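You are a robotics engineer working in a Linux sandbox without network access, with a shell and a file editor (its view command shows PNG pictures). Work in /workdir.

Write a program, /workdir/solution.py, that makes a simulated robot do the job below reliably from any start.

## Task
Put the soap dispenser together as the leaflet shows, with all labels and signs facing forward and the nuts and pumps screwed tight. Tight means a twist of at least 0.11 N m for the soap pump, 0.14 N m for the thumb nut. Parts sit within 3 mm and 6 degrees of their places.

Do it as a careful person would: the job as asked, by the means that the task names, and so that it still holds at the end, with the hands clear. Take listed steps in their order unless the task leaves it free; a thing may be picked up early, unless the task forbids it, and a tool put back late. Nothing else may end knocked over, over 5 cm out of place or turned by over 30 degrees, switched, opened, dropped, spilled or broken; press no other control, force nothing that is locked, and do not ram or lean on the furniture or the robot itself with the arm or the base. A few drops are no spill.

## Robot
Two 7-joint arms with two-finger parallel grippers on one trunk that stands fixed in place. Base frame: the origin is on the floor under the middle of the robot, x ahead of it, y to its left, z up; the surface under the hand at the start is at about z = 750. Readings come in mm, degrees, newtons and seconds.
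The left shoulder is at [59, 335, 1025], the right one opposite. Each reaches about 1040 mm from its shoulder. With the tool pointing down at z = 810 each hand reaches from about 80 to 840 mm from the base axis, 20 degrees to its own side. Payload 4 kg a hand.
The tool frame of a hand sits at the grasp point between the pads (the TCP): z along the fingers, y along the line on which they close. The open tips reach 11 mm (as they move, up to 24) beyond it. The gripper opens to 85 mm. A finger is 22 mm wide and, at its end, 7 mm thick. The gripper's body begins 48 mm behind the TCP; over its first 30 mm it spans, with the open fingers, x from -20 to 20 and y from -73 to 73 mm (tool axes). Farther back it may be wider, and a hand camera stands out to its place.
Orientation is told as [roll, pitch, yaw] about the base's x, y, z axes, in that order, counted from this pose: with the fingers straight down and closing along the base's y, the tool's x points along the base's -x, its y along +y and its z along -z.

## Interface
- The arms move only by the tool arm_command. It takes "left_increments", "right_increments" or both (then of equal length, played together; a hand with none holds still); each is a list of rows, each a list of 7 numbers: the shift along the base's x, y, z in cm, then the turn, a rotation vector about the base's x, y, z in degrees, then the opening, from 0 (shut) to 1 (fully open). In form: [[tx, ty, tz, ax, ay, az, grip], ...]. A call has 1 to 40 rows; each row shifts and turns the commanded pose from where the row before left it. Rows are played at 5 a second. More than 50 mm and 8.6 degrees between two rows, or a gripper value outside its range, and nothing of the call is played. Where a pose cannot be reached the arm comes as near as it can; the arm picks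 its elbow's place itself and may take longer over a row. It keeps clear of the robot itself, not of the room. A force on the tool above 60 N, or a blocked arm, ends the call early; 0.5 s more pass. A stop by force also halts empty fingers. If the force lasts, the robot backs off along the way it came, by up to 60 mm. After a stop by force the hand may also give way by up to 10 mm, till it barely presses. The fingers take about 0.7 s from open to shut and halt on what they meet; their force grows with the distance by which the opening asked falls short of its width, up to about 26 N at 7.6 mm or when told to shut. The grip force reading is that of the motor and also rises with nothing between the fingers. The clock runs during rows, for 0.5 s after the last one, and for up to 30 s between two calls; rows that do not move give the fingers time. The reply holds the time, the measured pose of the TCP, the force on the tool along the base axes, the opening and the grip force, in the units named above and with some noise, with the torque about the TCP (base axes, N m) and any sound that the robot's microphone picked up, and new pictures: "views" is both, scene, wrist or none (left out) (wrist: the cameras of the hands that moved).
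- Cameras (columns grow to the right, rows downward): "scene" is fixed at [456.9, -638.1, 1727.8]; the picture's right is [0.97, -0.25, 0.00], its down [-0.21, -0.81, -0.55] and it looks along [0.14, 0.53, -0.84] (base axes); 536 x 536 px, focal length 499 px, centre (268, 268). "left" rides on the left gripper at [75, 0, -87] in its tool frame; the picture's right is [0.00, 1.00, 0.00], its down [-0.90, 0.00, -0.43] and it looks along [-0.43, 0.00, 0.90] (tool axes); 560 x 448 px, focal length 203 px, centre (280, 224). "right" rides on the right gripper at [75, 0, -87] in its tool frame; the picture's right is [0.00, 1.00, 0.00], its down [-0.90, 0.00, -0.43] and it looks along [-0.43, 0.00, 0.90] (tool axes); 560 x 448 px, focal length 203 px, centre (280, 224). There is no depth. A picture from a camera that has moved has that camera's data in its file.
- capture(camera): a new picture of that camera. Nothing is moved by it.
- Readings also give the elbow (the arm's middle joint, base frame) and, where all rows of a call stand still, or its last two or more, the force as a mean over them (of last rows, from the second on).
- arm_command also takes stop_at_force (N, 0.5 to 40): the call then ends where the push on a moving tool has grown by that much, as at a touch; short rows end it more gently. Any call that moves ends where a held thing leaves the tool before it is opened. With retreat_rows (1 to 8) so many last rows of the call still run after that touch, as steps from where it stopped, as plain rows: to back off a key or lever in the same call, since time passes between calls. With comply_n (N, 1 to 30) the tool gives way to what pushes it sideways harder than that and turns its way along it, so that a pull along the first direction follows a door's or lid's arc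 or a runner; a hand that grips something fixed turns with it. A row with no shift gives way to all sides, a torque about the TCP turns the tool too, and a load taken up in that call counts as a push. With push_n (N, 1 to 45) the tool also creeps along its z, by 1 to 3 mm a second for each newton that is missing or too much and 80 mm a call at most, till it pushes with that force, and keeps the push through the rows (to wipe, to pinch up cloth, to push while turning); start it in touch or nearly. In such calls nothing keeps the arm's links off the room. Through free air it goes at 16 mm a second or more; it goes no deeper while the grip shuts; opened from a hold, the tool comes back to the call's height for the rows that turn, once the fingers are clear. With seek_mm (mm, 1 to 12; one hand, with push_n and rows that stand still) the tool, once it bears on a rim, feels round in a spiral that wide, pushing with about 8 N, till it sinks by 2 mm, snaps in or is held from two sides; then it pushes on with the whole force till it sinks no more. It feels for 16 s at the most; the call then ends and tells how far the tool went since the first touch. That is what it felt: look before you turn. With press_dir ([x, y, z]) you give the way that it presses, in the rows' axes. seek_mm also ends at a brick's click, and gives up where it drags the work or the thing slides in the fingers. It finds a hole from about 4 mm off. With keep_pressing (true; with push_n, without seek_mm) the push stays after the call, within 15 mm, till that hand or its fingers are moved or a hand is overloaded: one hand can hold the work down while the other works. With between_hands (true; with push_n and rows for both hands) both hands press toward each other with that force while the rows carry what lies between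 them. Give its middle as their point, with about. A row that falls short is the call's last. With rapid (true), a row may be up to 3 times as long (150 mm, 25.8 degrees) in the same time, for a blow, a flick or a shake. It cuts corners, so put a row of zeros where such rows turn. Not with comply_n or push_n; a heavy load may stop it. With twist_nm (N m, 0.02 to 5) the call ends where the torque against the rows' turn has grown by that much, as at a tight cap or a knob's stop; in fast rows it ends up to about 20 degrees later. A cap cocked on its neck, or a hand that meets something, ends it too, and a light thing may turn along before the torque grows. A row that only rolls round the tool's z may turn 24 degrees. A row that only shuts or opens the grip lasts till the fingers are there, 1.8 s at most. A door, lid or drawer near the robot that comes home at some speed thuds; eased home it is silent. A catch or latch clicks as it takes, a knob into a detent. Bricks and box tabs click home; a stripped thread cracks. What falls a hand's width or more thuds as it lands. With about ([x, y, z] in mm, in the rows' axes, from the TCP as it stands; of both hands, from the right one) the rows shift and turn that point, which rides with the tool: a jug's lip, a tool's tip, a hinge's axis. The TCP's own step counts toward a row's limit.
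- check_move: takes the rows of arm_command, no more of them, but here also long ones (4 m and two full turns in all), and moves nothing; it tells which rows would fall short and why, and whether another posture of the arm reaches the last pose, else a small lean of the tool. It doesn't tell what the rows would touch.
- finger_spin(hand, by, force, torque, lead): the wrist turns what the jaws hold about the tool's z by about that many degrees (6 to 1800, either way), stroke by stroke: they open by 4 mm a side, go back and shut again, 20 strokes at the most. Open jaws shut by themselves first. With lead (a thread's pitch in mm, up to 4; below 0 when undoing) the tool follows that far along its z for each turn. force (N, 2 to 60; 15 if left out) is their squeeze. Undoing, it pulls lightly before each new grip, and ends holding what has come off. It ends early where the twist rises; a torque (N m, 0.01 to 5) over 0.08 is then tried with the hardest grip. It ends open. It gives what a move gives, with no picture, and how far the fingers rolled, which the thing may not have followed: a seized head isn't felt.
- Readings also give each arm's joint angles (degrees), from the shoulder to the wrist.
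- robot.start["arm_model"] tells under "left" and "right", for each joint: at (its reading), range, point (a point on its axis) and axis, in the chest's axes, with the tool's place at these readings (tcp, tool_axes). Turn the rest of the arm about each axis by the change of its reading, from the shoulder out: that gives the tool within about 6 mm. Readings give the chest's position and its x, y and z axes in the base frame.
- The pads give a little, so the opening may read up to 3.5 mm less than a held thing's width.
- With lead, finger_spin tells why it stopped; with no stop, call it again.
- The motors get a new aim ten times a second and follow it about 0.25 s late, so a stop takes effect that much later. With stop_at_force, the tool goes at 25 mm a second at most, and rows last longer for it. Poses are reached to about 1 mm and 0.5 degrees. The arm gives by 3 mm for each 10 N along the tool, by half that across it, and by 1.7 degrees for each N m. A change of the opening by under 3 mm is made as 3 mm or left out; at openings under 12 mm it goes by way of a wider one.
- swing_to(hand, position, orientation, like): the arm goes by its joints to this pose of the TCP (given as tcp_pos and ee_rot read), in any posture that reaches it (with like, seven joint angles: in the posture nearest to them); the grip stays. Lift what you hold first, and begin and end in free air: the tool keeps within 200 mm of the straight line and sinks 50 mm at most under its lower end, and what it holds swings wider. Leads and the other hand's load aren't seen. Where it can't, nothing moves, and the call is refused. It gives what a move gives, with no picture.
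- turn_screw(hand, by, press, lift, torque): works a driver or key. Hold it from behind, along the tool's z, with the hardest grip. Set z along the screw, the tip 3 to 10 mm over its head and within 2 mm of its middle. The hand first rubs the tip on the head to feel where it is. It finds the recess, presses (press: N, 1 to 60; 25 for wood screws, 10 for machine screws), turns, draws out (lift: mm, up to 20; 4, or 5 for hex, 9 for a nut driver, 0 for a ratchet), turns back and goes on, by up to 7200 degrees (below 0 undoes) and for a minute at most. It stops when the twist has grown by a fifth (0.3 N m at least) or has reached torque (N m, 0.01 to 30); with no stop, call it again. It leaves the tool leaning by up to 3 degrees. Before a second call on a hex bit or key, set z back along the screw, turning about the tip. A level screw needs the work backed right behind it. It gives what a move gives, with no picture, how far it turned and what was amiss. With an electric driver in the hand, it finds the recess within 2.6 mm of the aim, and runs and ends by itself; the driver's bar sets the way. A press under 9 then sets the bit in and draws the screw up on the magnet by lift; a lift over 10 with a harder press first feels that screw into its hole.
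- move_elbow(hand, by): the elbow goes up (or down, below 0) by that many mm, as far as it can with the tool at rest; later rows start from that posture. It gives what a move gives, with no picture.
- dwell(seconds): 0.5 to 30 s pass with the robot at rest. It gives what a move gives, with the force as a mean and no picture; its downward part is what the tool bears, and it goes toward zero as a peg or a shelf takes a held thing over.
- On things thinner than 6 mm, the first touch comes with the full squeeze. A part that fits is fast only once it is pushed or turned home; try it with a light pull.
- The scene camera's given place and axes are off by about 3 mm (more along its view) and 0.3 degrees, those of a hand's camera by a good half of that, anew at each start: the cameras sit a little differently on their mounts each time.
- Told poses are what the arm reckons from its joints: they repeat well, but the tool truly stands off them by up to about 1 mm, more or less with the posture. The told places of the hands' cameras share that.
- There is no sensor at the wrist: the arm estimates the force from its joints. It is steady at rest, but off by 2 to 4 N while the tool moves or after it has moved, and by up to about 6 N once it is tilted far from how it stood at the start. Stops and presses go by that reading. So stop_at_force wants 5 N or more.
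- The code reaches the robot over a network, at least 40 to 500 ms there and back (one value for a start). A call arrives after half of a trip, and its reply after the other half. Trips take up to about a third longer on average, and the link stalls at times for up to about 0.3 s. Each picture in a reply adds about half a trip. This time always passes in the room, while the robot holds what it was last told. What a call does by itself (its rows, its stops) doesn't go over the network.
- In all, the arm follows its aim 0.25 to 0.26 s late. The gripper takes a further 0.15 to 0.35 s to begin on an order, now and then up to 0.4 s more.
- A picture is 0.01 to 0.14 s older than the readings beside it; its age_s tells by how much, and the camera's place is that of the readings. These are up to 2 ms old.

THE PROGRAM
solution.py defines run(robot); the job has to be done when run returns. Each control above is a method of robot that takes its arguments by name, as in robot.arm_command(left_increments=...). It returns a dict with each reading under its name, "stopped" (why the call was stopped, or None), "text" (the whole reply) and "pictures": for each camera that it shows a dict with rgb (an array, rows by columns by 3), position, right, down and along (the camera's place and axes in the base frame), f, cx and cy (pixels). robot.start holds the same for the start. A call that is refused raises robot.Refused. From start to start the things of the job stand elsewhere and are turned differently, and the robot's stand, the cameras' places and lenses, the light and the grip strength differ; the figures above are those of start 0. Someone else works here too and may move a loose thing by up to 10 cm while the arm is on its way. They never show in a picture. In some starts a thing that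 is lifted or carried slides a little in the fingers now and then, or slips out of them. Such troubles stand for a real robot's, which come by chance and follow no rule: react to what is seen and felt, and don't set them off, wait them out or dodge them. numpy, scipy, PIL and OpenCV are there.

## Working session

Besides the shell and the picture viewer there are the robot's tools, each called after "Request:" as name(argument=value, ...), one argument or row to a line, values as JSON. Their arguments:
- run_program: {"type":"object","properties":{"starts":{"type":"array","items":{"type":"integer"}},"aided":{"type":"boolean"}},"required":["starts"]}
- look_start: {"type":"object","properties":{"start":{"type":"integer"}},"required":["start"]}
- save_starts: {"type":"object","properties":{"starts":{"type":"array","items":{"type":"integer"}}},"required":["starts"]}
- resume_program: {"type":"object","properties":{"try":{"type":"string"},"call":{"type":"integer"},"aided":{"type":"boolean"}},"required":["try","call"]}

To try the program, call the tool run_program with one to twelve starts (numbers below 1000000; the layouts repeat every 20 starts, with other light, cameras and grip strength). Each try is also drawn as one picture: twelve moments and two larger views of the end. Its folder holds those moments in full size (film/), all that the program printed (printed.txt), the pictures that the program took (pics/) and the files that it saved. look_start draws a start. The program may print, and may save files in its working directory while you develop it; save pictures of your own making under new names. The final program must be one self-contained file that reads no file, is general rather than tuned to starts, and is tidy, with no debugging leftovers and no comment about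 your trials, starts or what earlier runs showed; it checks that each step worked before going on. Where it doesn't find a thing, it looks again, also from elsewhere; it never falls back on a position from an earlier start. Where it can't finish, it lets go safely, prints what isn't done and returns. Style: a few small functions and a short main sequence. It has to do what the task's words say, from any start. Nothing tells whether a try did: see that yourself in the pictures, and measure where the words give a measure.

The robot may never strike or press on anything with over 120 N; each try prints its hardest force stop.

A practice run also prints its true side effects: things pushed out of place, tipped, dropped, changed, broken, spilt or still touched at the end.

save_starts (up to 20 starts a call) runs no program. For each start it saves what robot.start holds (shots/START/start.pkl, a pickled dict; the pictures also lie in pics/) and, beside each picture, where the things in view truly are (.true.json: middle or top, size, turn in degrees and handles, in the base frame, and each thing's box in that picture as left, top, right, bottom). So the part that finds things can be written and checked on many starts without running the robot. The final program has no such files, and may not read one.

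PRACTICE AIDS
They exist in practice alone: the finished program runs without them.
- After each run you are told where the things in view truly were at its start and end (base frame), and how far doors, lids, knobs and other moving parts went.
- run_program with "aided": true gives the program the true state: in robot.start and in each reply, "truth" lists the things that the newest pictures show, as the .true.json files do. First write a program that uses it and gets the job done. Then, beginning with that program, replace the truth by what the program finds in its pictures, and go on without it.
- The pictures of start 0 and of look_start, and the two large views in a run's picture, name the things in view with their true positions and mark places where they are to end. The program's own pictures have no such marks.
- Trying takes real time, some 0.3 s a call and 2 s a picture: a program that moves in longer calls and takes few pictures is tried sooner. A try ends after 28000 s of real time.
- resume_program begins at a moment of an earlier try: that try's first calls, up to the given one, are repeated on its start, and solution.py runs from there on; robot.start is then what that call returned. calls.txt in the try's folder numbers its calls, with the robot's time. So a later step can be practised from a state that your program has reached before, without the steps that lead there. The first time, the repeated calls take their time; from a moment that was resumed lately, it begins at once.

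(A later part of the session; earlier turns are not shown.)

```bash
cd /workdir && cat src/f_arm* src/g_bench*
```

```text
# ---------------------------------------------------------------- moving

SAFE = 950
DOWN = frame(turn=(0, 180, 0))
STILL = np.zeros(6)


def upright(position, yaw):
    return frame(position) @ spin(yaw) @ DOWN


def attitude(tool):
    """A tool's pose as six numbers: its position, how it leans, and its yaw."""
    lean = tipping(-UP, tool[:3, 2])
    level = frame(turn=-lean) @ tool
    return np.r_[tool[:3, 3], lean[:2], np.degrees(np.arctan2(-level[0, 1], level[1, 1]))]


class Arm:
    """One arm with its camera, and the part that it holds."""

    def __init__(self, robot, side):
        self.robot, self.side, self.sign = robot, side, 1 if side == "left" else -1
        self.shoulder, self.mount, self.white = SHOULDERS[side], MOUNT, None
        self.aim, self.opening, self.part, self.hold, self.width = frame(), 85, None, None, 0
        self.read(robot.start)

    def read(self, reply):
        position, angles, self.gap, joints = (
            reply[f"{self.side}_{name}"] for name in ("tcp_pos", "ee_rot", "finger_gap", "joint angles"))
        self.tool = frame(position, Rotation.from_euler("xyz", angles, degrees=True).as_rotvec(degrees=True)) @ DOWN
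        self.reply, self.roll = reply, -self.sign * joints[6]
        if reply.get("stopped") or max(apart(self.aim, self.tool)) > 2:
            self.aim = self.tool
        if self.part:
            self.part.pose = self.tool @ self.hold
        if self.part and self.gap < self.width - 5:
            self.part.pose, self.part = None, None
            raise Trouble("it slipped out of the fingers")
        return reply.get("stopped")

    def posture(self, tool):
        """About how the wrist would be rolled and bent at a pose, and how far from the shoulder it would be."""
        wrist = apply(tool, (0, 0, -310)) - self.shoulder
        stretch, ahead = norm(wrist), unit(wrist)
        along, above = (421 ** 2 - 314 ** 2 + stretch ** 2) / (2 * stretch), unit(UP - ahead * ahead[2])
        outward = 0.99 * above + 0.14 * self.sign * unit(np.array([-ahead[1], ahead[0], 0]))
        forearm = unit(wrist - along * ahead - np.sqrt(max(421 ** 2 - along ** 2, 0)) * outward) @ tool[:3, :3]
        return np.degrees(np.arctan2(forearm[1], forearm[0])), np.degrees(np.arccos(forearm[2])), stretch

    def strain(self, tool):
        """How awkward a pose is for the arm; endless if it is out of reach."""
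        roll, bend, stretch = self.posture(tool)
        if bend < 108 and 255 < stretch < 712 and tool[1, 3] * self.sign > -290:
            return (roll / 150) ** 4 + ((stretch - 490) / 200) ** 2
        return np.inf

    def rolled(self, position, roll):
        """The upright pose at which the wrist has a given roll."""
        return upright(position, roll - self.posture(upright(position, 0))[0])

    def lowest(self, tool):
        """The lowest point of the hand and of what it holds."""
        points = hand_shape(round(self.gap), True).corners
        points = apply(tool, np.r_[points, apply(self.hold, self.part.shape.corners)] if self.part else points)
        return points[points[:, 2] < points[:, 2].min() + 1].mean(0)

    def aloft(self, tool, height=SAFE):
        return lifted(tool, max(height - self.lowest(tool)[2], 0))

    def eased(self, tool):
        """A pose that is too far off is leant towards the shoulder, about its lowest point."""
        pivot = self.lowest(tool)
        while self.posture(tool)[2] > 714 and tool[2, 2] < -0.3:
            axis = unit(np.cross(apply(tool, (0, 0, -310)) - pivot, self.shoulder - pivot))
            tool = frame(pivot, 0.5 * axis) @ frame(-pivot) @ tool
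        return tool

    def play(self, rows, **options):
        """Plays rows of shifts and turns, and tells why they were stopped, if they were."""
        for batch in (rows[first:first + 40] for first in range(0, len(rows), 40)):
            for row in batch:
                self.aim = moved(self.aim, row[:3], row[3:])
            batch = [np.r_[row[:3] / 10, row[3:], self.opening / 85].tolist() for row in batch]
            if stopped := self.read(self.robot.arm_command(**{f"{self.side}_increments": batch}, **options)):
                return stopped

    def follow(self, poses, pace=48, **options):
        """Moves through poses and tells whether a touch ended that early."""
        rows, at = [], self.aim
        for pose in map(self.eased, poses):
            shift, turn = between(at, pose)
            count = int(max(norm(shift) / pace, norm(turn) / 8.4)) + 1
            rows, at = rows + [np.r_[shift, turn] / count] * count, pose
        blocked = bool(self.play(rows + [STILL], **options)) or max(apart(self.tool, at)) > (5 if options else 15)
        if blocked and not options:
            raise Trouble("the arm fell short")
        self.aim = moved(self.aim, *(0.3 * miss for miss in between(self.aim, self.tool)))
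        return blocked

    def lower(self, tool, pace=5):
        """Goes to a pose from straight above, and tells whether it touched something first."""
        way = [lifted(tool, z) for z in steps(max(self.tool[2, 3] - tool[2, 3], 0), 0, 25)]
        legs = [way[:1], way] if apart(way[0], self.tool)[0] > 3 else [way]
        return any(self.follow(leg, pace, stop_at_force=8) for leg in legs)

    def feel(self):
        """Presses down lightly and feels around for an opening."""
        self.play([STILL] * 2, push_n=8, seek_mm=5, press_dir=[0, 0, -1])
        self.aim = self.tool

    def check_hold(self, view):
        """Learns how the held part sits in the fingers, if a picture shows that it has slid."""
        part, pads = self.part, self.tool @ frame((0, 0, finger_tip(self.gap) - 6))
        share = fit(part.shape, part.pose, [view], [], pads, (0.2, 0.2, 0.2, 0.01, 0.01, 0.01))[0]
        options = [(share + 1.5 / np.sqrt(len(view.contour(part.shape, part.pose, [])[0]) + 15), part.pose)]
        for drop, tilt in product((0, 3, 6, 10), (0, -3, 3, -7, 7)) if share < 0.6 else ():
            guess = lifted(pads @ frame(turn=(0, tilt, 0)) @ inv(pads) @ part.pose, -drop)
            share, pose = fit(part.shape, guess, [view], [], pads, (1.5, 0.3, 1, 0.5, 3, part.twist))
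            options.append((share - 0.006 * (drop + abs(tilt)), pose))
        part.pose = best(options)[1]
        self.hold = inv(self.tool) @ part.pose
        view.load = [(part.shape, part.pose)]

    def rise(self, height=SAFE):
        if (rest := height - self.lowest(self.tool)[2]) > 5:
            self.follow([lifted(self.aim, z) for z in steps(0, rest, 45)[1:]])

    def travel(self, goal):
        """Goes up, and over everything to above a pose, turning the way round that the wrist allows."""
        self.rise()
        if abs(wrap(self.roll - self.posture(self.tool)[0])) > 25:
            self.unwind()
        start, change = attitude(self.tool), attitude(self.aloft(goal)) - attitude(self.tool)

        def route(turn):
            span = np.r_[change[:5], turn]
            ways = start + np.outer(steps(0, 1, 1 / max(norm(span[:3]) / 45, norm(span[3:]) / 8, 1)), span)
            return [self.aloft(frame(way[:3], (*way[3:5], 0)) @ spin(way[5]) @ DOWN) for way in ways]

        rolls = np.unwrap([self.roll, *(self.posture(tool)[0] for tool in route(wrap(change[5])))], period=360)
        self.follow(route(wrap(change[5]) - 360 * int(rolls[-1] / 195))[1:])

    def unwind(self):
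        """Swings into the usual posture, with the elbow up."""
        self.rise(SAFE + 60)
        angles = Rotation.from_matrix((self.tool @ DOWN)[:3, :3]).as_euler("xyz", degrees=True)
        like = [0, 20, 0, 80, 0, 80, -self.sign * float(self.posture(self.tool)[0])]
        with suppress(self.robot.Refused):
            self.read(self.robot.swing_to(hand=self.side, position=self.tool[:3, 3].tolist(), orientation=angles.tolist(), like=like))

    def park(self):
        spot = upright((430, 510 * self.sign, 1110), 180)
        if apart(self.tool, spot)[0] > 10:
            self.travel(spot)
            self.unwind()

    def set_fingers(self, opening):
        self.opening = opening
        self.play([STILL] * 2)


# ---------------------------------------------------------------- the table

SURE, ENOUGH = 0.55, 0.42
Plan = namedtuple("Plan", "arm grip target")


def crowding(tool, opening, cloud):
    """What it costs to bring the hand straight down past a cloud of points; endless if it would hit one."""
    hand, cost = hand_shape(opening, True), 0
    corners = apply(tool, hand.corners)
    if corners[:, 2].min() < TABLE + 0.5:
        return np.inf
    points = apply(inv(tool), cloud[((cloud > corners.min(0) - 15) & (cloud < corners.max(0) + (15, 15, 999))).all(1)])
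    for margin, price in (12, 0.5), (6, 1), (3, 2), (1.5, 3), (0, 25), (-2.5, np.inf):
        points = points[hand.hides(apply(inv(tool), tool[:3, 3] - 1e5 * UP), points, margin)]
        cost += price if len(points) else 0
    return cost


class Bench:
    """Both arms, and what is known of the things on the table."""

    def __init__(self, robot):
        self.arms = [Arm(robot, side) for side in ("left", "right")]
        self.active, self.refused = None, robot.Refused
        self.stand = stand = Thing("stand", STAND)
        board, rack, self.rest = Thing("refill board", BOARD), Thing("pump board", RACK), Thing("plate rest", REST)
        kinds = ("shampoo", GREEN, -70), ("conditioner", ORANGE, 0), ("body wash", PURPLE, 70)
        self.plate = Plate("lock plate", None, stand, (0, 16, 118), self.rest)
        self.parts = [*(Bottle(f"{kind} refill", colour, stand, (x, 16, 12), board) for kind, colour, x in kinds),
                      self.plate,
                      Nut("left thumb nut", GOLD, stand, (-125, 16, 126), rack),
                      Nut("right thumb nut", GOLD, stand, (125, 16, 126), rack),
                      *(Pump(f"{kind} pump", BLACK, stand, (x, 16, 132), rack) for kind, _, x in kinds),
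                      *(Sign(f"{kind} sign", colour, stand, (x, -35, 12), board) for kind, colour, x in kinds)]
        self.things = [self.stand, board, rack, Thing("leaflet", LEAFLET), *self.parts, self.rest]

    def others(self, *skipped):
        held = [arm.part for arm in self.arms]
        return [(thing.shape, thing.pose) for thing in self.things if thing.pose is not None and thing not in (*skipped, *held)]

    def cloud(self, *skipped):
        """Points on the tops of the things."""
        points = np.concatenate([np.zeros((0, 3))] + [apply(pose, shape.cloud) for shape, pose in self.others(*skipped)])
        points = points[np.argsort(-points[:, 2])]
        return points[np.unique(points[:, :2] // 0.7 @ (1e4, 1), return_index=True)[1]]

    def move(self, thing, pose):
        for rider in self.parts:
            if rider.base is thing and rider.pose is not None:
                rider.pose = pose @ inv(thing.pose) @ rider.pose
        thing.pose = pose

    def use(self, arm):
        self.arms[arm.sign > 0].park()
        self.active = arm
        return arm

    def park(self):
        for arm in self.arms:
            arm.park()
        return True

    def look(self, arm):
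        arm.play([STILL], views="wrist")
        view = View(arm, arm.reply["pictures"][arm.side])
        if arm.part:
            arm.check_hold(view)
        return view

    def look_from(self, arm, tool, opening=85):
        self.use(arm).rise()
        arm.opening = opening
        arm.travel(tool)
        if arm.tool[2, 3] > tool[2, 3] + 10 and arm.lower(tool):
            raise Trouble("something is in the way")
        return self.look(arm)

    def in_sight(self, thing, views):
        """Whether enough of a thing should show for a fit."""
        count = sum(len(view.contour(thing.shape, thing.pose, self.others(thing))[0]) for view in views)
        return count > (25 if thing.loose else 100)

    def find(self, thing, views):
        """Fits a thing where it is expected or else anywhere on the table, and tells whether it was found."""
        others = self.others(thing)
        quality, pose = best(judge(thing, guess, views, others) for guess in thing.expected())
        if quality < SURE and not thing.tightened:
            rival = best(judge(thing, guess, views, others) for rest in thing.rests for guess in sweep(thing, *rest, views))
            quality, pose = rival if rival[0] > quality + 0.06 else (quality, pose)
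        if quality > ENOUGH:
            self.move(thing, pose)
        return quality > ENOUGH

    def orient(self, part, views):
        """Picks the likeliest of a part's lookalike poses, and tells whether it is clearly the one."""
        others = self.others(part)
        options = [judge(part, pose, views, others) for pose in part.lookalikes(part.pose)]
        options = [(quality + 0.25 * marking(part, pose, views, others) - 0.02 * (apart(pose, part.pose)[1] > 12), pose)
                   for quality, pose in options]
        merit, part.pose = best(options)
        facing = part.pose[:3, :3] @ part.facing
        return merit > best([option for option in options if option[1][:3, :3] @ part.facing @ facing < 0.5])[0] + 0.1

    def overview(self):
        views = []
        for arm in self.arms:
            own = [self.look_from(arm, upright((x, y * arm.sign, 1060), yaw * arm.sign))
                   for x, y, yaw in ((450, 120, 90), (540, 260, 180), (450, 330, 270))]
            table = grid(steps(330, 600, 10), steps(-200, 150, 10), [TABLE])
            arm.white = np.median(np.concatenate([view.probe(view.rgb, table, []) for view in own]), 0)
            views += own
        return views

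    def calibrate(self, arm):
        views = [self.look_from(arm, arm.rolled(self.stand.pose[:3, 3] + 225 * UP, roll * arm.sign), opening)
                 for roll, opening in ((120, 85), (0, 50), (-120, 20))]
        calibrate(arm, self.stand, views, self.others(self.stand))

    def survey(self):
        """Looks over the whole table and finds everything that is not on the stand yet."""
        views = self.overview()
        if not self.find(self.stand, views):
            raise Trouble("the stand is not to be seen")
        for arm in self.arms[::-1]:
            if arm.mount is MOUNT:
                self.calibrate(arm)
        self.find(self.stand, views)
        for thing in self.things[1:-1]:
            if thing.base is not self.stand and not self.find(thing, views):
                thing.pose = None
        for part in self.parts:
            if part.base is not self.stand and part.pose is not None:
                self.orient(part, views)
                self.seat(part)
        if self.rest.pose is None and self.plate.pose is not None:
            self.rest.pose = lifted(self.plate.pose, TABLE - self.plate.pose[2, 3])
        return True

    def seat(self, part):
        """Notes what a part stands on."""
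        points = apply(part.pose, part.shape.cloud)
        touched = (base for base in (self.stand, part.store)
                   if base.pose is not None and base.shape.distance(apply(inv(base.pose), points)).min() < 2.5)
        part.base = self.stand if part.in_place() else next(touched, None)

    def vantages(self, part):
        """Poses from which to see a part from all round: first from safely above, then from as low as there is room."""
        middle, cloud = apply(part.pose, part.middle), self.cloud()
        arm = min(self.arms, key=lambda arm: arm.posture(upright(middle, 0))[2] - 80 * (arm is self.active))
        for rolls, heights in ((110, -110, 0), [975]), ((-50, 50, 145, -145, 0), steps(middle[2] + 70, 975, 30)):
            for roll in rolls:
                side = arm.rolled(middle, roll * arm.sign) @ frame((60, 0, 0))
                tools = (arm.eased(lifted(side, height - middle[2])) for height in heights)
                tool = next((tool for tool in tools if crowding(tool, 85, cloud) == 0), None)
                if tool is not None and exposed((tool @ MOUNT)[:3, 3], apply(part.pose, part.core), self.others(part)).mean() > 0.2:
                    yield arm, tool

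    def inspect(self, part):
        """Looks at a part from around it until it is clear how it lies. Tells whether it was there."""
        views = []
        for arm, tool in self.vantages(part):
            views.append(self.look_from(arm, tool))
            if len(views) > 1:
                if not all(self.find(thing, views) for thing in (part.base, part) if thing):
                    return False
                if self.orient(part, views):
                    break
        self.seat(part)
        return len(views) > 1

    def search(self, part):
        """Looks for a part from close by, all over the table."""
        for arm, y, x in product(self.arms[::-1], (430, 260, 90), (620, 380)):
            views = [self.look_from(arm, arm.rolled((x, y * arm.sign, 990), roll)) for roll in (90, -90)]
            if self.find(part, views) and self.inspect(part):
                return True

    def locate(self, part):
        """Makes sure of where a part is, and searches for it if it has gone."""
        if part.pose is None or not (self.inspect(part) or part.tightened):
            part.pose, part.base = None, None
            self.survey()
            if not (part.pose is not None and self.inspect(part) or self.search(part)):
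                raise Trouble("it is nowhere to be seen")

    def easiest(self, part, pose, targets):
        """What it costs at the least to bring a part from a pose to one of some targets, and the plan for that."""
        cloud = self.cloud(part)

        def room(grip, at):
            return crowding(at @ grip.pose, grip.opening, np.r_[cloud, apply(at, part.shape.cloud)])

        options, least, easiest = [], np.inf, None
        for arm, grip in product(self.arms, part.grips if targets else []):
            if (cost := grip.cost + arm.strain(pose @ grip.pose)) < np.inf and (cost := cost + room(grip, pose)) < np.inf:
                options += [(cost + to.cost + arm.strain(to.pose @ grip.pose), Plan(arm, grip, to)) for to in targets]
        for cost, plan in sorted(options, key=lambda option: option[0]):
            if cost < least and (cost := cost + room(plan.grip, plan.target.pose)) < least:
                least, easiest = cost, plan
        return least, easiest

    def plan(self, part):
        """How to bring a part to its place, or else to a free spot from which that is easier."""
        cost, plan = self.easiest(part, part.pose, part.targets())
        if cost > 25 and part.store.pose is not None:
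            nearby, spots = self.cloud(part, part.store), []
            for spot in part.spots():
                back = inv(spot.pose)
                taken = part.shape.hides(apply(back, spot.pose[:3, 3] - 1e5 * UP), apply(back, nearby), 12).any()
                if not taken and max(apart(spot.pose, part.pose)) > 15:
                    spots.append(spot._replace(cost=self.easiest(part, spot.pose, part.targets())[0]) if part.holders else spot)
            detour, other = self.easiest(part, part.pose, spots)
            plan = other if detour + 10 < cost else plan
        if not plan:
            raise Trouble("there is no room to take it")
        return plan
```

```bash
cd /workdir && cat src/h_job*; cat dev/debug.py; cat dev/sum.sh; cat build.sh
```

```text
# ---------------------------------------------------------------- the job

def home_in(bench, arm, thing, place, height):
    """Brings the hand to a height above a place on a thing, watching that thing on the way. Returns the tool's goal."""
    hold, sidestep = (lambda: arm.hold, arm.part.sidestep) if arm.part else (frame, 0)
    for _ in range(4 if arm.part else 1):
        views = []
        for side, raised in (sidestep, arm.aloft), (-sidestep, partial(lifted, height=height)):
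            before = thing.pose
            views.append(bench.look_from(arm, raised(before @ place @ inv(hold()) @ frame((0, side, 0))), arm.opening))
            if bench.in_sight(thing, views) and not bench.find(thing, views):
                raise Trouble(f"the {thing.name} is not where it was")
            if max(apart(before, thing.pose, place[:3, 3])) > 8:
                break
        else:
            return thing.pose @ place @ inv(hold())
    raise Trouble(f"the {thing.name} has been moved")


def approach(bench, arm, part, grip, guide):
    """Brings the open hand closely over a part, steering by the part itself or by its base. Returns the tool's goal."""
    bench.use(arm).set_fingers(grip.opening)
    tool, top = part.pose @ grip.pose, apply(part.pose, part.shape.corners)[:, 2].max()
    return home_in(bench, arm, guide, inv(guide.pose) @ tool, top + 15 - arm.lowest(tool)[2])


def grasp(arm, goal, grip):
    if arm.lower(goal) and arm.tool[2, 3] > goal[2, 3] + 2.5:
        raise Trouble("the fingers met something")
    arm.set_fingers(0)
    if abs(arm.gap - grip.width) > 3.5:
        arm.set_fingers(grip.opening)
        raise Trouble("the fingers did not close on it")


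def pick(bench, arm, part, grip):
    grasp(arm, approach(bench, arm, part, grip, part.holders and part.base or part), grip)
    arm.hold = inv(arm.tool) @ part.pose
    arm.hold[1, 3] -= apply(arm.hold, part.middle)[1]
    arm.part, arm.width, part.origin, part.base = part, arm.gap, part.pose, None
    if arm.follow([lifted(arm.aim, part.depth + 6)], 5, stop_at_force=16):
        raise Trouble("it is stuck")


def let_go(arm, opening):
    arm.part = None
    arm.set_fingers(opening)
    arm.follow([lifted(arm.aim, 25)], 8)


def insert(arm, goal):
    """Lowers the held part to its goal, feeling for the way in if it catches just short. Tells whether it got there."""
    enough = goal[2, 3] + min(2 + arm.part.depth / 4, 4.5)
    arm.lower(lifted(goal, -7), 2.5)
    if enough < (height := arm.tool[2, 3]) < goal[2, 3] + 15:
        arm.feel()
        if arm.tool[2, 3] < height - 1.5:
            arm.lower(lifted(arm.tool, goal[2, 3] - 7 - arm.tool[2, 3]), 2.5)
    return arm.tool[2, 3] <= enough


def put(bench, arm, part, grip, target):
    for x, y in (0, 0), (0, 0), (1.3, 0), (-1.3, 0), (0, 1.3), (0, -1.3):
        if insert(arm, moved(home_in(bench, arm, target.base, target.place, part.depth + 12), (x, y, 0))):
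            part.base, part.started = target.base, False
            return let_go(arm, grip.opening)
    raise Trouble("it does not go in")


def recover(arm):
    """Sets a held part down where it was taken, or else just lets go, and clears off."""
    if arm.part:
        goal = arm.part.origin @ inv(arm.hold)
        arm.travel(goal)
        arm.lower(lifted(goal, -10))
    if arm.opening == 0:
        let_go(arm, min(arm.gap + 12, 85))
    arm.rise()


def roll(arm, angle, lead=0):
    """Turns the tool clockwise about its own axis, following a thread."""
    count, axis = int(abs(angle) / 22) + 1, arm.aim[:3, 2]
    if arm.play([np.r_[axis * lead / 360, axis] * angle / count] * count + [STILL]):
        raise Trouble("the turn was stopped")


def straddle(bench, part):
    """Brings the open hand over a part on its thread. Returns the arm, the grip and the tool's position for turning."""
    _, arm, grip = best((-abs(arm.posture(part.pose @ grip.pose)[0]) / 300 - arm.strain(arm.rolled(part.pose[:3, 3], 0)), arm, grip)
                        for arm, grip in product(bench.arms, part.grips) if not grip.cost)
    position = approach(bench, arm, part, grip, bench.stand)[:3, 3]
    position[2] = apply(bench.stand.pose @ part.place, grip.pose[:3, 3])[2] + 1
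    return arm, grip, position


def wind(arm, part, grip, position, angle):
    """Turns a part on its thread stroke by stroke, clockwise or back. Once it is tight, the fingers slip on it."""
    way, angle = np.sign(angle), abs(angle)
    while angle > 0:
        grasp(arm, upright(position, attitude(arm.aim)[5]), grip)
        stroke = min(angle, max(way * arm.posture(arm.tool)[0] + part.sweep / 2, 10))
        roll(arm, way * stroke, part.lead)
        arm.set_fingers(grip.opening)
        if (angle := angle - stroke) > 0:
            arm.follow([lifted(arm.aim, part.overhang)])
            roll(arm, -way * part.sweep)
    let_go(arm, grip.opening)


def clinch(arm, top):
    """Turns a nut on with the shut finger tips pressed on its top, which twists harder than a grip can."""
    arm.set_fingers(0)
    roll(arm, arm.posture(arm.tool)[0] - 70)
    arm.follow([upright(top + (finger_tip(0) + 3) * UP, attitude(arm.aim)[5])], 8)
    stopped = any(arm.play(rows, push_n=26) for rows in ([STILL] * 5, [np.r_[0, 0, 0, -10 * UP]] * 14 + [STILL]))
    arm.play([np.r_[10 * UP, 0, 0, 0]] * 4 + [STILL])
    if stopped:
        raise Trouble("the last turn was stopped")


def screw_nut(bench, nut):
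    turns = max(nut.offset()[0][2], 0) / nut.lead + 1.1
    arm, grip, position = straddle(bench, nut)
    wind(arm, nut, grip, position, 360 * turns)
    nut.pose = bench.stand.pose @ nut.place
    clinch(arm, apply(nut.pose, nut.shape.corners[:, 2].max() * UP))
    nut.tightened = True


def screw_pump(bench, pump):
    """The thread has two whole turns, so the spout ends up pointing as it did when the thread caught."""
    yaw = pump.offset()[1][2]
    arm, grip, position = straddle(bench, pump)
    grasp(arm, upright(position + UP, attitude(arm.aim)[5]), grip)
    arm.follow([lifted(arm.aim, 3)], 1.5)
    roll(arm, yaw - pump.allowance)
    pump.started = True
    wind(arm, pump, grip, position, 755)
    pump.pose, pump.tightened = bench.stand.pose @ pump.place, True


def undo_pump(bench, pump):
    """Unscrews a pump that has not ended up right, so that it can be started anew."""
    pump.allowance -= np.clip(pump.offset()[1][2], -2, 2) * pump.tightened
    arm, grip, position = straddle(bench, pump)
    pump.tightened = False
    wind(arm, pump, grip, position, -745)
    pump.pose, pump.started = lifted(pump.pose, pump.thread - pump.offset()[0][2]) @ spin(25), False


def advance(bench, part):
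    """Looks how far a part has got and does the next thing for it. Tells whether it was finished already."""
    bench.locate(part)
    if part.finished():
        return True
    if not (part.tightened or part.in_place()):
        arm, grip, target = bench.plan(part)
        pick(bench, arm, part, grip)
        put(bench, arm, part, grip, target)
    elif isinstance(part, Nut):
        screw_nut(bench, part)
    else:
        (undo_pump if part.started else screw_pump)(bench, part)


def persist(bench, name, step):
    """Repeats a step until it reports success or has gone wrong three times, and clears off in between."""
    troubles = 0
    for _ in range(8):
        try:
            for arm in bench.arms:
                recover(arm)
            if step():
                return True
        except (Trouble, bench.refused) as trouble:
            print(f"{name}: {trouble}")
            if (troubles := troubles + 1) == 3:
                break
    return False


def assemble(bench):
    """Works through the leaflet's steps; within a step a stubborn part waits for the others. Returns what is left."""
    waiting = list(bench.parts)
    for kind in Bottle, Plate, Nut, Pump, Sign:
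        for part in 4 * bench.parts:
            if isinstance(part, kind) and part in waiting and persist(bench, part.name, partial(advance, bench, part)):
                waiting.remove(part)
        if any(isinstance(part, kind) for part in waiting):
            break
    return waiting


def run(robot):
    bench = Bench(robot)
    waiting = assemble(bench) if persist(bench, "survey", bench.survey) else bench.parts
    persist(bench, "parking", bench.park)
    print("Not done: " + ", ".join(part.name for part in waiting) if waiting else "The dispenser is complete.")


# ================================================================ DEV WRAPPER
import time as _time, pickle as _pickle, traceback as _tb
np.set_printoptions(precision=1, suppress=True, linewidth=200)
_L = open('debug.txt', 'w'); _S = dict(t=0, n=0, truth={}, bench=None, looks=[], calls=[])
def _log(*a): print(f"[{_S['n']} {_S['t']:.0f}s]", *a, file=_L, flush=True)
def _p(T):
    if T is None: return 'None'
    return '%.1f,%.1f,%.1f y%.1f t%.1f' % (*T[:3, 3], np.degrees(np.arctan2(T[1, 0], T[0, 0])), np.degrees(np.arccos(np.clip(T[2, 2], -1, 1))))
def _tool(a): return '%s %.1f,%.1f,%.1f lean %.0f,%.0f yaw %.0f' % (a.side[0], *attitude(a.tool)) + ' roll %.0f/%.0f' % (a.roll, a.posture(a.tool)[0])
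_MID = {STAND: (0, 0, 67.5), BOTTLE: (0, 0, 67.5), PLATE: (0, 0, 4), NUT: (0, 0, 7), PUMP: (0, -7.5, -26), SIGN: (0, 0, 14), BOARD: (0, 0, 8), RACK: (0, 0, 59), LEAFLET: (0, 0, 133), REST: (0, 0, 10)}
def _err(thing, pose=None):
    pose = thing.pose if pose is None else pose
    if pose is None: return ''
    key = 'soap pump' if thing.shape is PUMP else 'thumb nut' if thing.shape is NUT else thing.name
    c = apply(pose, _MID[thing.shape]); T = [t for t in _S['truth'] if key in t['name']]
    if not T: return ''
    t = min(T, key=lambda t: norm(c - t['centre']))
    return 'ERR %s y%.0f T%d' % (c - t['centre'], wrap(np.degrees(np.arctan2(pose[1, 0], pose[0, 0])) - t['yaw']), t['tilt'])
class _Robot:
    def __init__(s, r): s.r = r; s.start = r.start; s.Refused = r.Refused
    def __getattr__(s, name):
        def call(**kw):
            try: r = getattr(s.r, name)(**kw)
            except s.r.Refused as e: _log('REFUSED', name, e); raise
            _S['n'] += 1; _S['t'] = r.get('time', _S['t'])
            if r.get('pictures'): _S['truth'] = r.get('truth', [])
            side = kw.get('hand') or ('left' if 'left_increments' in kw else 'right')
            extra = [l[:170] for l in r['text'].split('\n') if l and not l.startswith(('left_', 'right_', 'chest', 'time', 'stopped', 'strokes')) and 'allow a turn' not in l and 'picture' not in l]
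            if r.get('stopped') or extra: _log('   >', name, side[0], (r.get('stopped') or '')[:100], *extra, r.get(side + '_tcp_pos'), 'F', r.get(side + '_ft_force'), r.get(side + '_ft_torque'), 'gap', r.get(side + '_finger_gap'))
            _S['calls'].append((_S['n'], name, side, {k: v for k, v in r.items() if k.startswith(side) or k in ('time', 'stopped')}))
            return r
        return call
def _wrap(owner, name, before=None, after=None):
    get = owner.get if isinstance(owner, dict) else lambda n: getattr(owner, n)
    f = get(name)
    def g(*a, **k):
        if before: before(*a, **k)
        t0 = _time.process_time(); r = f(*a, **k); _S['cpu'] = _time.process_time() - t0
        if after: after(r, *a, **k)
        return r
    owner.__setitem__(name, g) if isinstance(owner, dict) else setattr(owner, name, g)
_G = globals(); _Q = []
_wrap(_G, 'judge', after=lambda r, *a: _Q.append(r[0]))
_M = []
_wrap(_G, 'marking', after=lambda r, *a: _M.append(r))
_wrap(Bench, '__init__', after=lambda r, b, *a: _S.update(bench=b))
_wrap(Bench, 'find', lambda *a: _Q.clear(), lambda r, b, t, v: _log('  find', t.name, len(v), 'v', r, 'q %.2f/%.2f n%d' % (_Q[0] if _Q else 0, max(_Q, default=0), len(_Q)), _p(t.pose), _err(t), '%.1fs' % _S['cpu']))
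_wrap(Bench, 'orient', lambda *a: (_Q.clear(), _M.clear()), lambda r, b, t, v: len(_Q) > 1 and _log('  orient', t.name, r, ' '.join('%.0f/%.0f' % (100 * q, 10 * m) for q, m in zip(_Q, _M)), _p(t.pose), _err(t)))
def _after_look(v, b, a):
    _S['looks'].append(dict(n=_S['n'], side=a.side, tool=a.tool, gap=a.gap, mount=a.mount, white=a.white, held=a.part and a.part.name, hold=a.hold, before=_S['hold'], poses={t.name: t.pose for t in b.things}, truth=_S['truth']))
    if a.part:
        d = between(_S['hold'], a.hold); _log(' look', _tool(a), *(('HOLD change', *d) if norm(d[0]) > .01 else ()), 'held', _err(a.part))
    else: _log(' look', _tool(a))
_wrap(Bench, 'look', lambda b, a: _S.update(hold=a.hold), _after_look)
_wrap(Bench, 'plan', after=lambda r, b, p: _log('PLAN', p.name, r[0].side, 'grip', attitude(r[1].pose), 'to', r[2].base.name, _p(r[2].place), 'rolls %.0f %.0f' % (r[0].posture(p.pose @ r[1].pose)[0], r[0].posture(r[2].pose @ r[1].pose)[0]), '%.1fs' % _S['cpu']))
_wrap(Part, 'in_place', after=lambda r, p: _log('IN_PLACE', p.name, r, *p.offset()))
_wrap(Bench, 'survey', lambda b: _log('SURVEY'))
_wrap(Arm, 'unwind', lambda a: _log(' unwind', _tool(a), a.reply[a.side + '_joint angles']), lambda r, a: _log('     ->', _tool(a), a.reply[a.side + '_joint angles']))
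_wrap(_G, 'pick', after=lambda r, b, a, p, g: _log(' picked', p.name, _tool(a), 'gap', a.gap))
_wrap(_G, 'let_go', lambda a, o: _log(' let go', _tool(a), a.part and _p(inv(_S['bench'].stand.pose) @ a.part.pose)))
for _n in ('screw_nut', 'screw_pump', 'undo_pump'): _wrap(_G, _n, lambda b, p, n=_n: _log(n.upper(), p.name, *p.offset()), lambda r, b, p: _log(' screwed', _tool(b.active)))
_wrap(Pump, 'finished', after=lambda r, p: p.tightened and _log('FINAL', p.name, r, *p.offset(), _err(p)))
_wrap(Nut, 'finished', after=lambda r, p: p.tightened and _log('FINAL', p.name, r, *p.offset(), _err(p)))
_wrap(_G, 'clinch', lambda a, t: _log(' clinch', t))
_wrap(_G, 'persist', lambda b, n, *a: (_log('=====', n), _S.setdefault('marks', {}).update({_S['n']: _state(b, n)})), lambda r, b, n, *a: _log('===== done', n, r))
_wrap(_G, 'insert', lambda a, g: _log(' insert goal %.1f,%.1f,%.1f' % tuple(g[:3, 3]), 'aim err', *between(a.aim, a.tool)), lambda r, a, g: _log(' inserted', r, *between(g, a.tool)))
def _state(b, name):
    return dict(name=name, arms=[{k: getattr(a, k) for k in ('mount', 'white', 'opening')} for a in b.arms],
                things=[dict({k: v for k, v in vars(t).items() if k in ('pose', 'origin', 'started', 'tightened')}, base=t.base and t.base.name) for t in b.things])
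def _trouble(self, *a):
    Exception.__init__(self, *a); _log('TROUBLE', *a, '@', '<'.join(f.name for f in _tb.extract_stack()[::-1][1:9] if f.name not in ('g', '<listcomp>', '<genexpr>')))
Trouble.__init__ = _trouble
_run = run
def run(robot):
    try: _run(_Robot(robot))
    except BaseException:
        _log(_tb.format_exc()); print(_tb.format_exc()[-500:])
    finally:
        _log('END cpu %.0f' % _time.process_time()); _pickle.dump(dict(looks=_S['looks'], calls=_S['calls'], marks=_S.get('marks')), open('looks.pkl', 'wb'))
#!/bin/bash
# compact view of a run's log
for d in "$@"; do echo "## $d"; grep -hE "TROUBLE|REFUSED|SURVEY|Error|HOLD|OFFSET|inserted False|done .* False|END|    > |${X:-zzzz}" /workdir/runs/$d/debug.txt | grep -v "changed by as much\|fingers rolled" | cut -c1-${W:-200}; done
#!/bin/bash
cd /workdir; cat src/[a-h]_*.py > solution.py
for f in "$@"; do cat dev/$f.py >> solution.py; done
python3 -m py_compile solution.py && rm -rf __pycache__; wc -l solution.py
```

```bash
cd /workdir && ls runs | tail -12; W=200 X="FINAL|UNDO|SCREW_" dev/sum.sh 041_start6 041_start12 041_start17 | grep -v "    > " 
```

```text
035_start5
036_start5
037_start5
038_start5
039_start5
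040_start5
041_start10
041_start12
041_start13
041_start17
041_start20
041_start6
## 041_start6
[0 0s] SURVEY
[58 178s] TROUBLE something is in the way @ look_from<home_in<put<advance<persist<assemble<run
[94 276s] TROUBLE something is in the way @ look_from<home_in<put<advance<persist<assemble<run
[128 369s] TROUBLE it slipped out of the fingers @ read<play<follow<travel<look_from<home_in<put<advance
[128 369s] ===== done shampoo refill False
[211 575s]  look l 388.3,-95.4,1082.8 lean -0,0 yaw 120 roll -1/-3 HOLD change [0.3 0.1 6. ] [-0.   0.3 -0.2] held ERR [-0.8  0.4 -0.3] y0 T0
[233 630s] SURVEY
[331 910s]  look r 369.4,21.1,926.3 lean -0,-0 yaw -135 roll -6/-12 HOLD change [ 0.2 -0.1  4.8] [ 0.1 -0.7 -0.2] held ERR [-0.3  0.5 -0.3] y180 T0
[369 1014s] SCREW_NUT left thumb nut [-0.  0.  5.] [  0.   -0.  134.8]
[456 1200s] FINAL left thumb nut True [-0.  -0.  -0.6] [-0.  -0.   0.4] ERR [ 0.3 -0.7 -0.6] y153 T0
[469 1239s] TROUBLE the right thumb nut is not where it was @ home_in<approach<pick<advance<persist<assemble
[486 1283s]  look r 349.0,-134.8,977.8 lean -0,-0 yaw -135 roll 7/1 HOLD change [-0.5  0.  -0.7] [-0.  -0.2 -0. ] held ERR [-1.3 -0.2 -2. ] y-26 T0
[499 1313s] SCREW_NUT right thumb nut [-0.1  0.   5.2] [  0.   -0.  179.7]
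[590 1507s] FINAL right thumb nut True [-0.1 -0.  -0.8] [-0.   0.   1.2] ERR [-0.9 -0.5 -0.8] y163 T0
[620 1585s] SCREW_PUMP shampoo pump [-0.8 -0.5  4.8] [-0.   0.   1.1]
[666 1686s] FINAL shampoo pump False [ 0.  -0.1 -0.9] [ -0.    0.  -14.4] ERR [ 0.9 -1.5  0.1] y1 T0
[666 1686s] UNDO_PUMP shampoo pump [ 0.  -0.1 -0.9] [ -0.    0.  -14.4]
[710 1784s] SCREW_PUMP shampoo pump [ 0.1 -0.   5.1] [0.  0.  9.3]
[756 1883s] FINAL shampoo pump False [-0.  -0.1 -0.9] [-0. -0. -8.] ERR [ 0.3 -0.8  0.1] y1 T0
[756 1883s] UNDO_PUMP shampoo pump [-0.  -0.1 -0.9] [-0. -0. -8.]
[796 1974s] SCREW_PUMP shampoo pump [ 0.  -0.1  4.9] [ 0.  -0.  14.6]
[840 2068s] FINAL shampoo pump True [ 0.  -0.1 -0.9] [-0.   0.  -2.7] ERR [ 1.  -1.4  0.1] y0 T0
[872 2165s] SCREW_PUMP conditioner pump [-0.1 -0.1  5.1] [ 0.   0.  -7.9]
[918 2266s] FINAL conditioner pump False [-0.  -0.1 -1.1] [ -0.    0.  -11.8] ERR [ 0.4 -1.4 -0.1] y0 T0
[918 2266s] UNDO_PUMP conditioner pump [-0.  -0.1 -1.1] [ -0.    0.  -11.8]
[958 2354s] SCREW_PUMP conditioner pump [ 0.  -0.1  4.8] [-0.   0.  12.7]
[1002 2451s] FINAL conditioner pump True [ 0.  -0.1 -1.2] [-0.   0.  -3.4] ERR [ 0.6 -0.8 -0.2] y-1 T0
[1032 2531s] SCREW_PUMP body wash pump [0.  0.1 4.8] [ 0.   0.  -0.4]
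[1082 2641s] FINAL body wash pump False [-0. -0. -1.] [  0.    0.  -15.3] ERR [-0.9 -1.3 -0. ] y-1 T0
[1082 2641s] UNDO_PUMP body wash pump [-0. -0. -1.] [  0.    0.  -15.3]
[1128 2747s] SCREW_PUMP body wash pump [-0.1  0.   4.9] [0.  0.  9.8]
[1178 2857s] FINAL body wash pump False [-0.  -0.  -1.4] [ 0.   0.  -8.2] ERR [-0.6 -0.7 -0.4] y-1 T0
[1178 2857s] UNDO_PUMP body wash pump [-0.  -0.  -1.4] [ 0.   0.  -8.2]
[1224 2964s] SCREW_PUMP body wash pump [ 0.  -0.1  4.9] [ 0.  -0.  18.1]
[1274 3074s] FINAL body wash pump True [-0.1  0.  -1.3] [0.  0.  0.8] ERR [-0.5 -0.2 -0.3] y-1 T0
[1340 3270s]  look l 446.1,44.7,814.7 lean -17,-17 yaw -45 roll 133/-129 HOLD change [-1.1  0.1  0.9] [ 0.  -2.8 -0.1] held ERR [ 0.7 -0.7  0. ] y0 T0
[1467 3595s]  look r 346.3,-54.7,813.6 lean -17,-17 yaw -45 roll 36/38 HOLD change [-2.   0.1  2.5] [-0.1 -2.6  0. ] held ERR [ 0.1 -1.2 -1.1] y0 T0
[1483 3631s] END cpu 252
## 041_start12
[0 0s] SURVEY
[42 140s] TROUBLE the shampoo refill is not where it was @ home_in<approach<pick<advance<persist<assemble
[236 628s]  inserted False [ 1.2  1.1 17.3] [ 0.5  0.2 -0.3]
[239 631s]  look r 439.8,-34.0,972.6 lean -0,-0 yaw -89 roll 46/46 HOLD change [-0.2 -0.  -0.1] [-0.1  2.6 -0.2] held ERR [-0.2 -0.3 -0.1] y180 T2
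[278 732s] SCREW_NUT left thumb nut [0.  0.  5.9] [  0.   -0.  -88.4]
[373 931s] FINAL left thumb nut True [0. 0. 0.] [ 0.  -0.   0.4] ERR [0.  0.2 0. ] y-126 T0
[381 963s] TROUBLE something is in the way @ look_from<inspect<locate<advance<persist<assemble<run
[447 1148s] SCREW_NUT right thumb nut [-0.  -0.   5.3] [  0.    0.  133.4]
[538 1338s] FINAL right thumb nut True [ 0.  -0.  -0.6] [-0.  0. -0.] ERR [-0.5 -0.4 -0.6] y-144 T0
[568 1424s] SCREW_PUMP shampoo pump [-0.   0.1  5.3] [ 0.  -0.  -0.2]
[616 1527s] FINAL shampoo pump False [-0.   0.  -0.6] [ -0.  -0. -15.] ERR [-0.6  0.3  0.4] y1 T0
[616 1527s] UNDO_PUMP shampoo pump [-0.   0.  -0.6] [ -0.  -0. -15.]
[662 1632s] SCREW_PUMP shampoo pump [-0.   0.1  5.4] [0.  0.  9.2]
[708 1731s] FINAL shampoo pump False [ 0.   0.  -0.9] [-0.  -0.  -7.8] ERR [-0.2  0.1  0.1] y1 T0
[708 1731s] UNDO_PUMP shampoo pump [ 0.   0.  -0.9] [-0.  -0.  -7.8]
[754 1836s] SCREW_PUMP shampoo pump [-0.1 -0.1  5.1] [-0.   0.  16.6]
[800 1935s] FINAL shampoo pump True [-0.   0.  -0.9] [-0.  -0.  -1.2] ERR [-0.3  0.   0.1] y1 T0
[828 2018s] SCREW_PUMP conditioner pump [-0.1 -0.1  5.2] [ 0.  0. -0.]
[874 2116s] FINAL conditioner pump False [ 0.   0.  -1.4] [  0.    0.  -13.8] ERR [-0.8 -0.1 -0.4] y-0 T0
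[874 2116s] UNDO_PUMP conditioner pump [ 0.   0.  -1.4] [  0.    0.  -13.8]
[916 2208s] SCREW_PUMP conditioner pump [-0.   0.   4.9] [0.  0.  9.5]
[966 2313s] FINAL conditioner pump False [-0.   0.1 -0.8] [-0. -0. -8.] ERR [-0.3  0.   0.2] y1 T0
[966 2313s] UNDO_PUMP conditioner pump [-0.   0.1 -0.8] [-0. -0. -8.]
[1010 2412s] SCREW_PUMP conditioner pump [0.  0.  4.7] [ 0.   0.  15.9]
[1060 2518s] FINAL conditioner pump True [-0.   0.  -0.9] [-0.  -0.  -2.1] ERR [-0.3  0.1  0.1] y1 T0
[1090 2605s] SCREW_PUMP body wash pump [0.4 0.8 5.1] [ 0.   0.  -0.3]
[1142 2716s] FINAL body wash pump False [-0.1  0.1 -0.4] [ -0.   -0.  -15.5] ERR [-0.2  0.3  0.6] y-1 T0
[1142 2716s] UNDO_PUMP body wash pump [-0.1  0.1 -0.4] [ -0.   -0.  -15.5]
[1186 2811s] SCREW_PUMP body wash pump [ 0.1 -0.   4.4] [0.  0.  9.9]
[1240 2926s] FINAL body wash pump False [-0.   0.  -1.1] [-0. -0. -7.] ERR [-0.1  0.4 -0.1] y1 T0
[1240 2926s] UNDO_PUMP body wash pump [-0.   0.  -1.1] [-0. -0. -7.]
[1284 3023s] SCREW_PUMP body wash pump [ 0.  -0.   4.6] [ 0.   0.  15.9]
[1332 3126s] FINAL body wash pump True [-0.1  0.1 -0.8] [-0.   0.  -0.1] ERR [0.1 0.1 0.2] y1 T0
[1516 3600s] END cpu 205
## 041_start17
[0 0s] SURVEY
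[181 486s]  look l 264.0,-55.0,970.6 lean -0,0 yaw 120 roll 6/9 HOLD change [-1.  -0.1  3.5] [-0.   0.1  0.2] held ERR [-0.5  0.9 -0.9] y180 T0
[224 596s] SCREW_NUT left thumb nut [ 0.5 -0.1  5.9] [ -0.    0.  135.4]
[319 797s] FINAL left thumb nut True [ 0.7  0.1 -0.1] [-0.  -0.  -0.3] ERR [-0.3  0.6 -0.1] y113 T0
[354 886s] SCREW_NUT right thumb nut [ 0.  -0.   5.4] [-0.  -0.  90.6]
[439 1062s] FINAL right thumb nut True [ 0.  -0.  -0.2] [-0.   0.  -0.7] ERR [ 0.   0.6 -0.2] y111 T0
[467 1139s] SCREW_PUMP shampoo pump [ 0.1 -0.1  5.2] [ 0.  -0.   1.7]
[515 1240s] FINAL shampoo pump False [ 0.1 -0.1 -1.1] [ -0.   -0.  -16.9] ERR [ 0.5  1.1 -0.1] y-2 T0
[515 1240s] UNDO_PUMP shampoo pump [ 0.1 -0.1 -1.1] [ -0.   -0.  -16.9]
[557 1334s] SCREW_PUMP shampoo pump [ 0.1 -0.1  5.3] [ 0.  -0.  10.1]
[603 1431s] FINAL shampoo pump False [ 0.  -0.2 -0.7] [-0.  -0.  -8.7] ERR [0.8 0.2 0.3] y0 T0
[603 1431s] UNDO_PUMP shampoo pump [ 0.  -0.2 -0.7] [-0.  -0.  -8.7]
[645 1526s] SCREW_PUMP shampoo pump [ 0.1 -0.2  5.4] [-0.  -0.  19.3]
[691 1623s] FINAL shampoo pump True [ 0.  -0.1 -0.9] [ 0.  -0.   0.7] ERR [0.3 1.2 0.1] y-0 T0
[721 1706s] SCREW_PUMP conditioner pump [0.1 0.1 5.4] [-0.   0.  -0.4]
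[767 1805s] FINAL conditioner pump False [ 0.1 -0.  -0.9] [  0.   -0.  -17.5] ERR [0.5 1.3 0.1] y-2 T0
[767 1805s] UNDO_PUMP conditioner pump [ 0.1 -0.  -0.9] [  0.   -0.  -17.5]
[809 1899s] SCREW_PUMP conditioner pump [ 0.1 -0.1  5.3] [ 0. -0. 10.]
[855 1997s] FINAL conditioner pump False [ 0.  -0.  -0.8] [-0. -0. -7.] ERR [-0.   1.1  0.2] y0 T0
[855 1997s] UNDO_PUMP conditioner pump [ 0.  -0.  -0.8] [-0. -0. -7.]
[897 2090s] SCREW_PUMP conditioner pump [ 0.1 -0.   5.5] [ 0.   0.  19.6]
[943 2189s] FINAL conditioner pump True [ 0.   0.  -0.9] [0.  0.  1.1] ERR [0.4 1.1 0.1] y0 T0
[975 2278s] SCREW_PUMP body wash pump [ 0.1 -0.1  5.1] [-0.  -0.  -0.7]
[1021 2378s] FINAL body wash pump False [ 0.  -0.1 -0.8] [ -0.   -0.  -15.4] ERR [0.3 0.7 0.2] y1 T0
[1021 2378s] UNDO_PUMP body wash pump [ 0.  -0.1 -0.8] [ -0.   -0.  -15.4]
[1061 2469s] SCREW_PUMP body wash pump [0.1 0.  5.3] [-0.   0.   9.9]
[1109 2571s] FINAL body wash pump False [ 0.   0.  -0.9] [-0.   0.  -9.7] ERR [0.3 0.8 0.1] y-1 T0
[1109 2571s] UNDO_PUMP body wash pump [ 0.   0.  -0.9] [-0.   0.  -9.7]
[1149 2661s] SCREW_PUMP body wash pump [0.  0.1 5.2] [ 0.   0.  17.1]
[1197 2763s] FINAL body wash pump True [ 0.1 -0.1 -1.2] [-0.  -0.  -1.2] ERR [ 0.7  1.1 -0.2] y0 T0
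[1262 2952s]  look l 262.8,24.1,982.9 lean 12,-21 yaw 29 roll -56/-57 HOLD change [0.7 0.  3.4] [-0.  -0.4  0.1] held ERR [ 0.5  0.8 -0.3] y0 T0
[1410 3371s] END cpu 199
```

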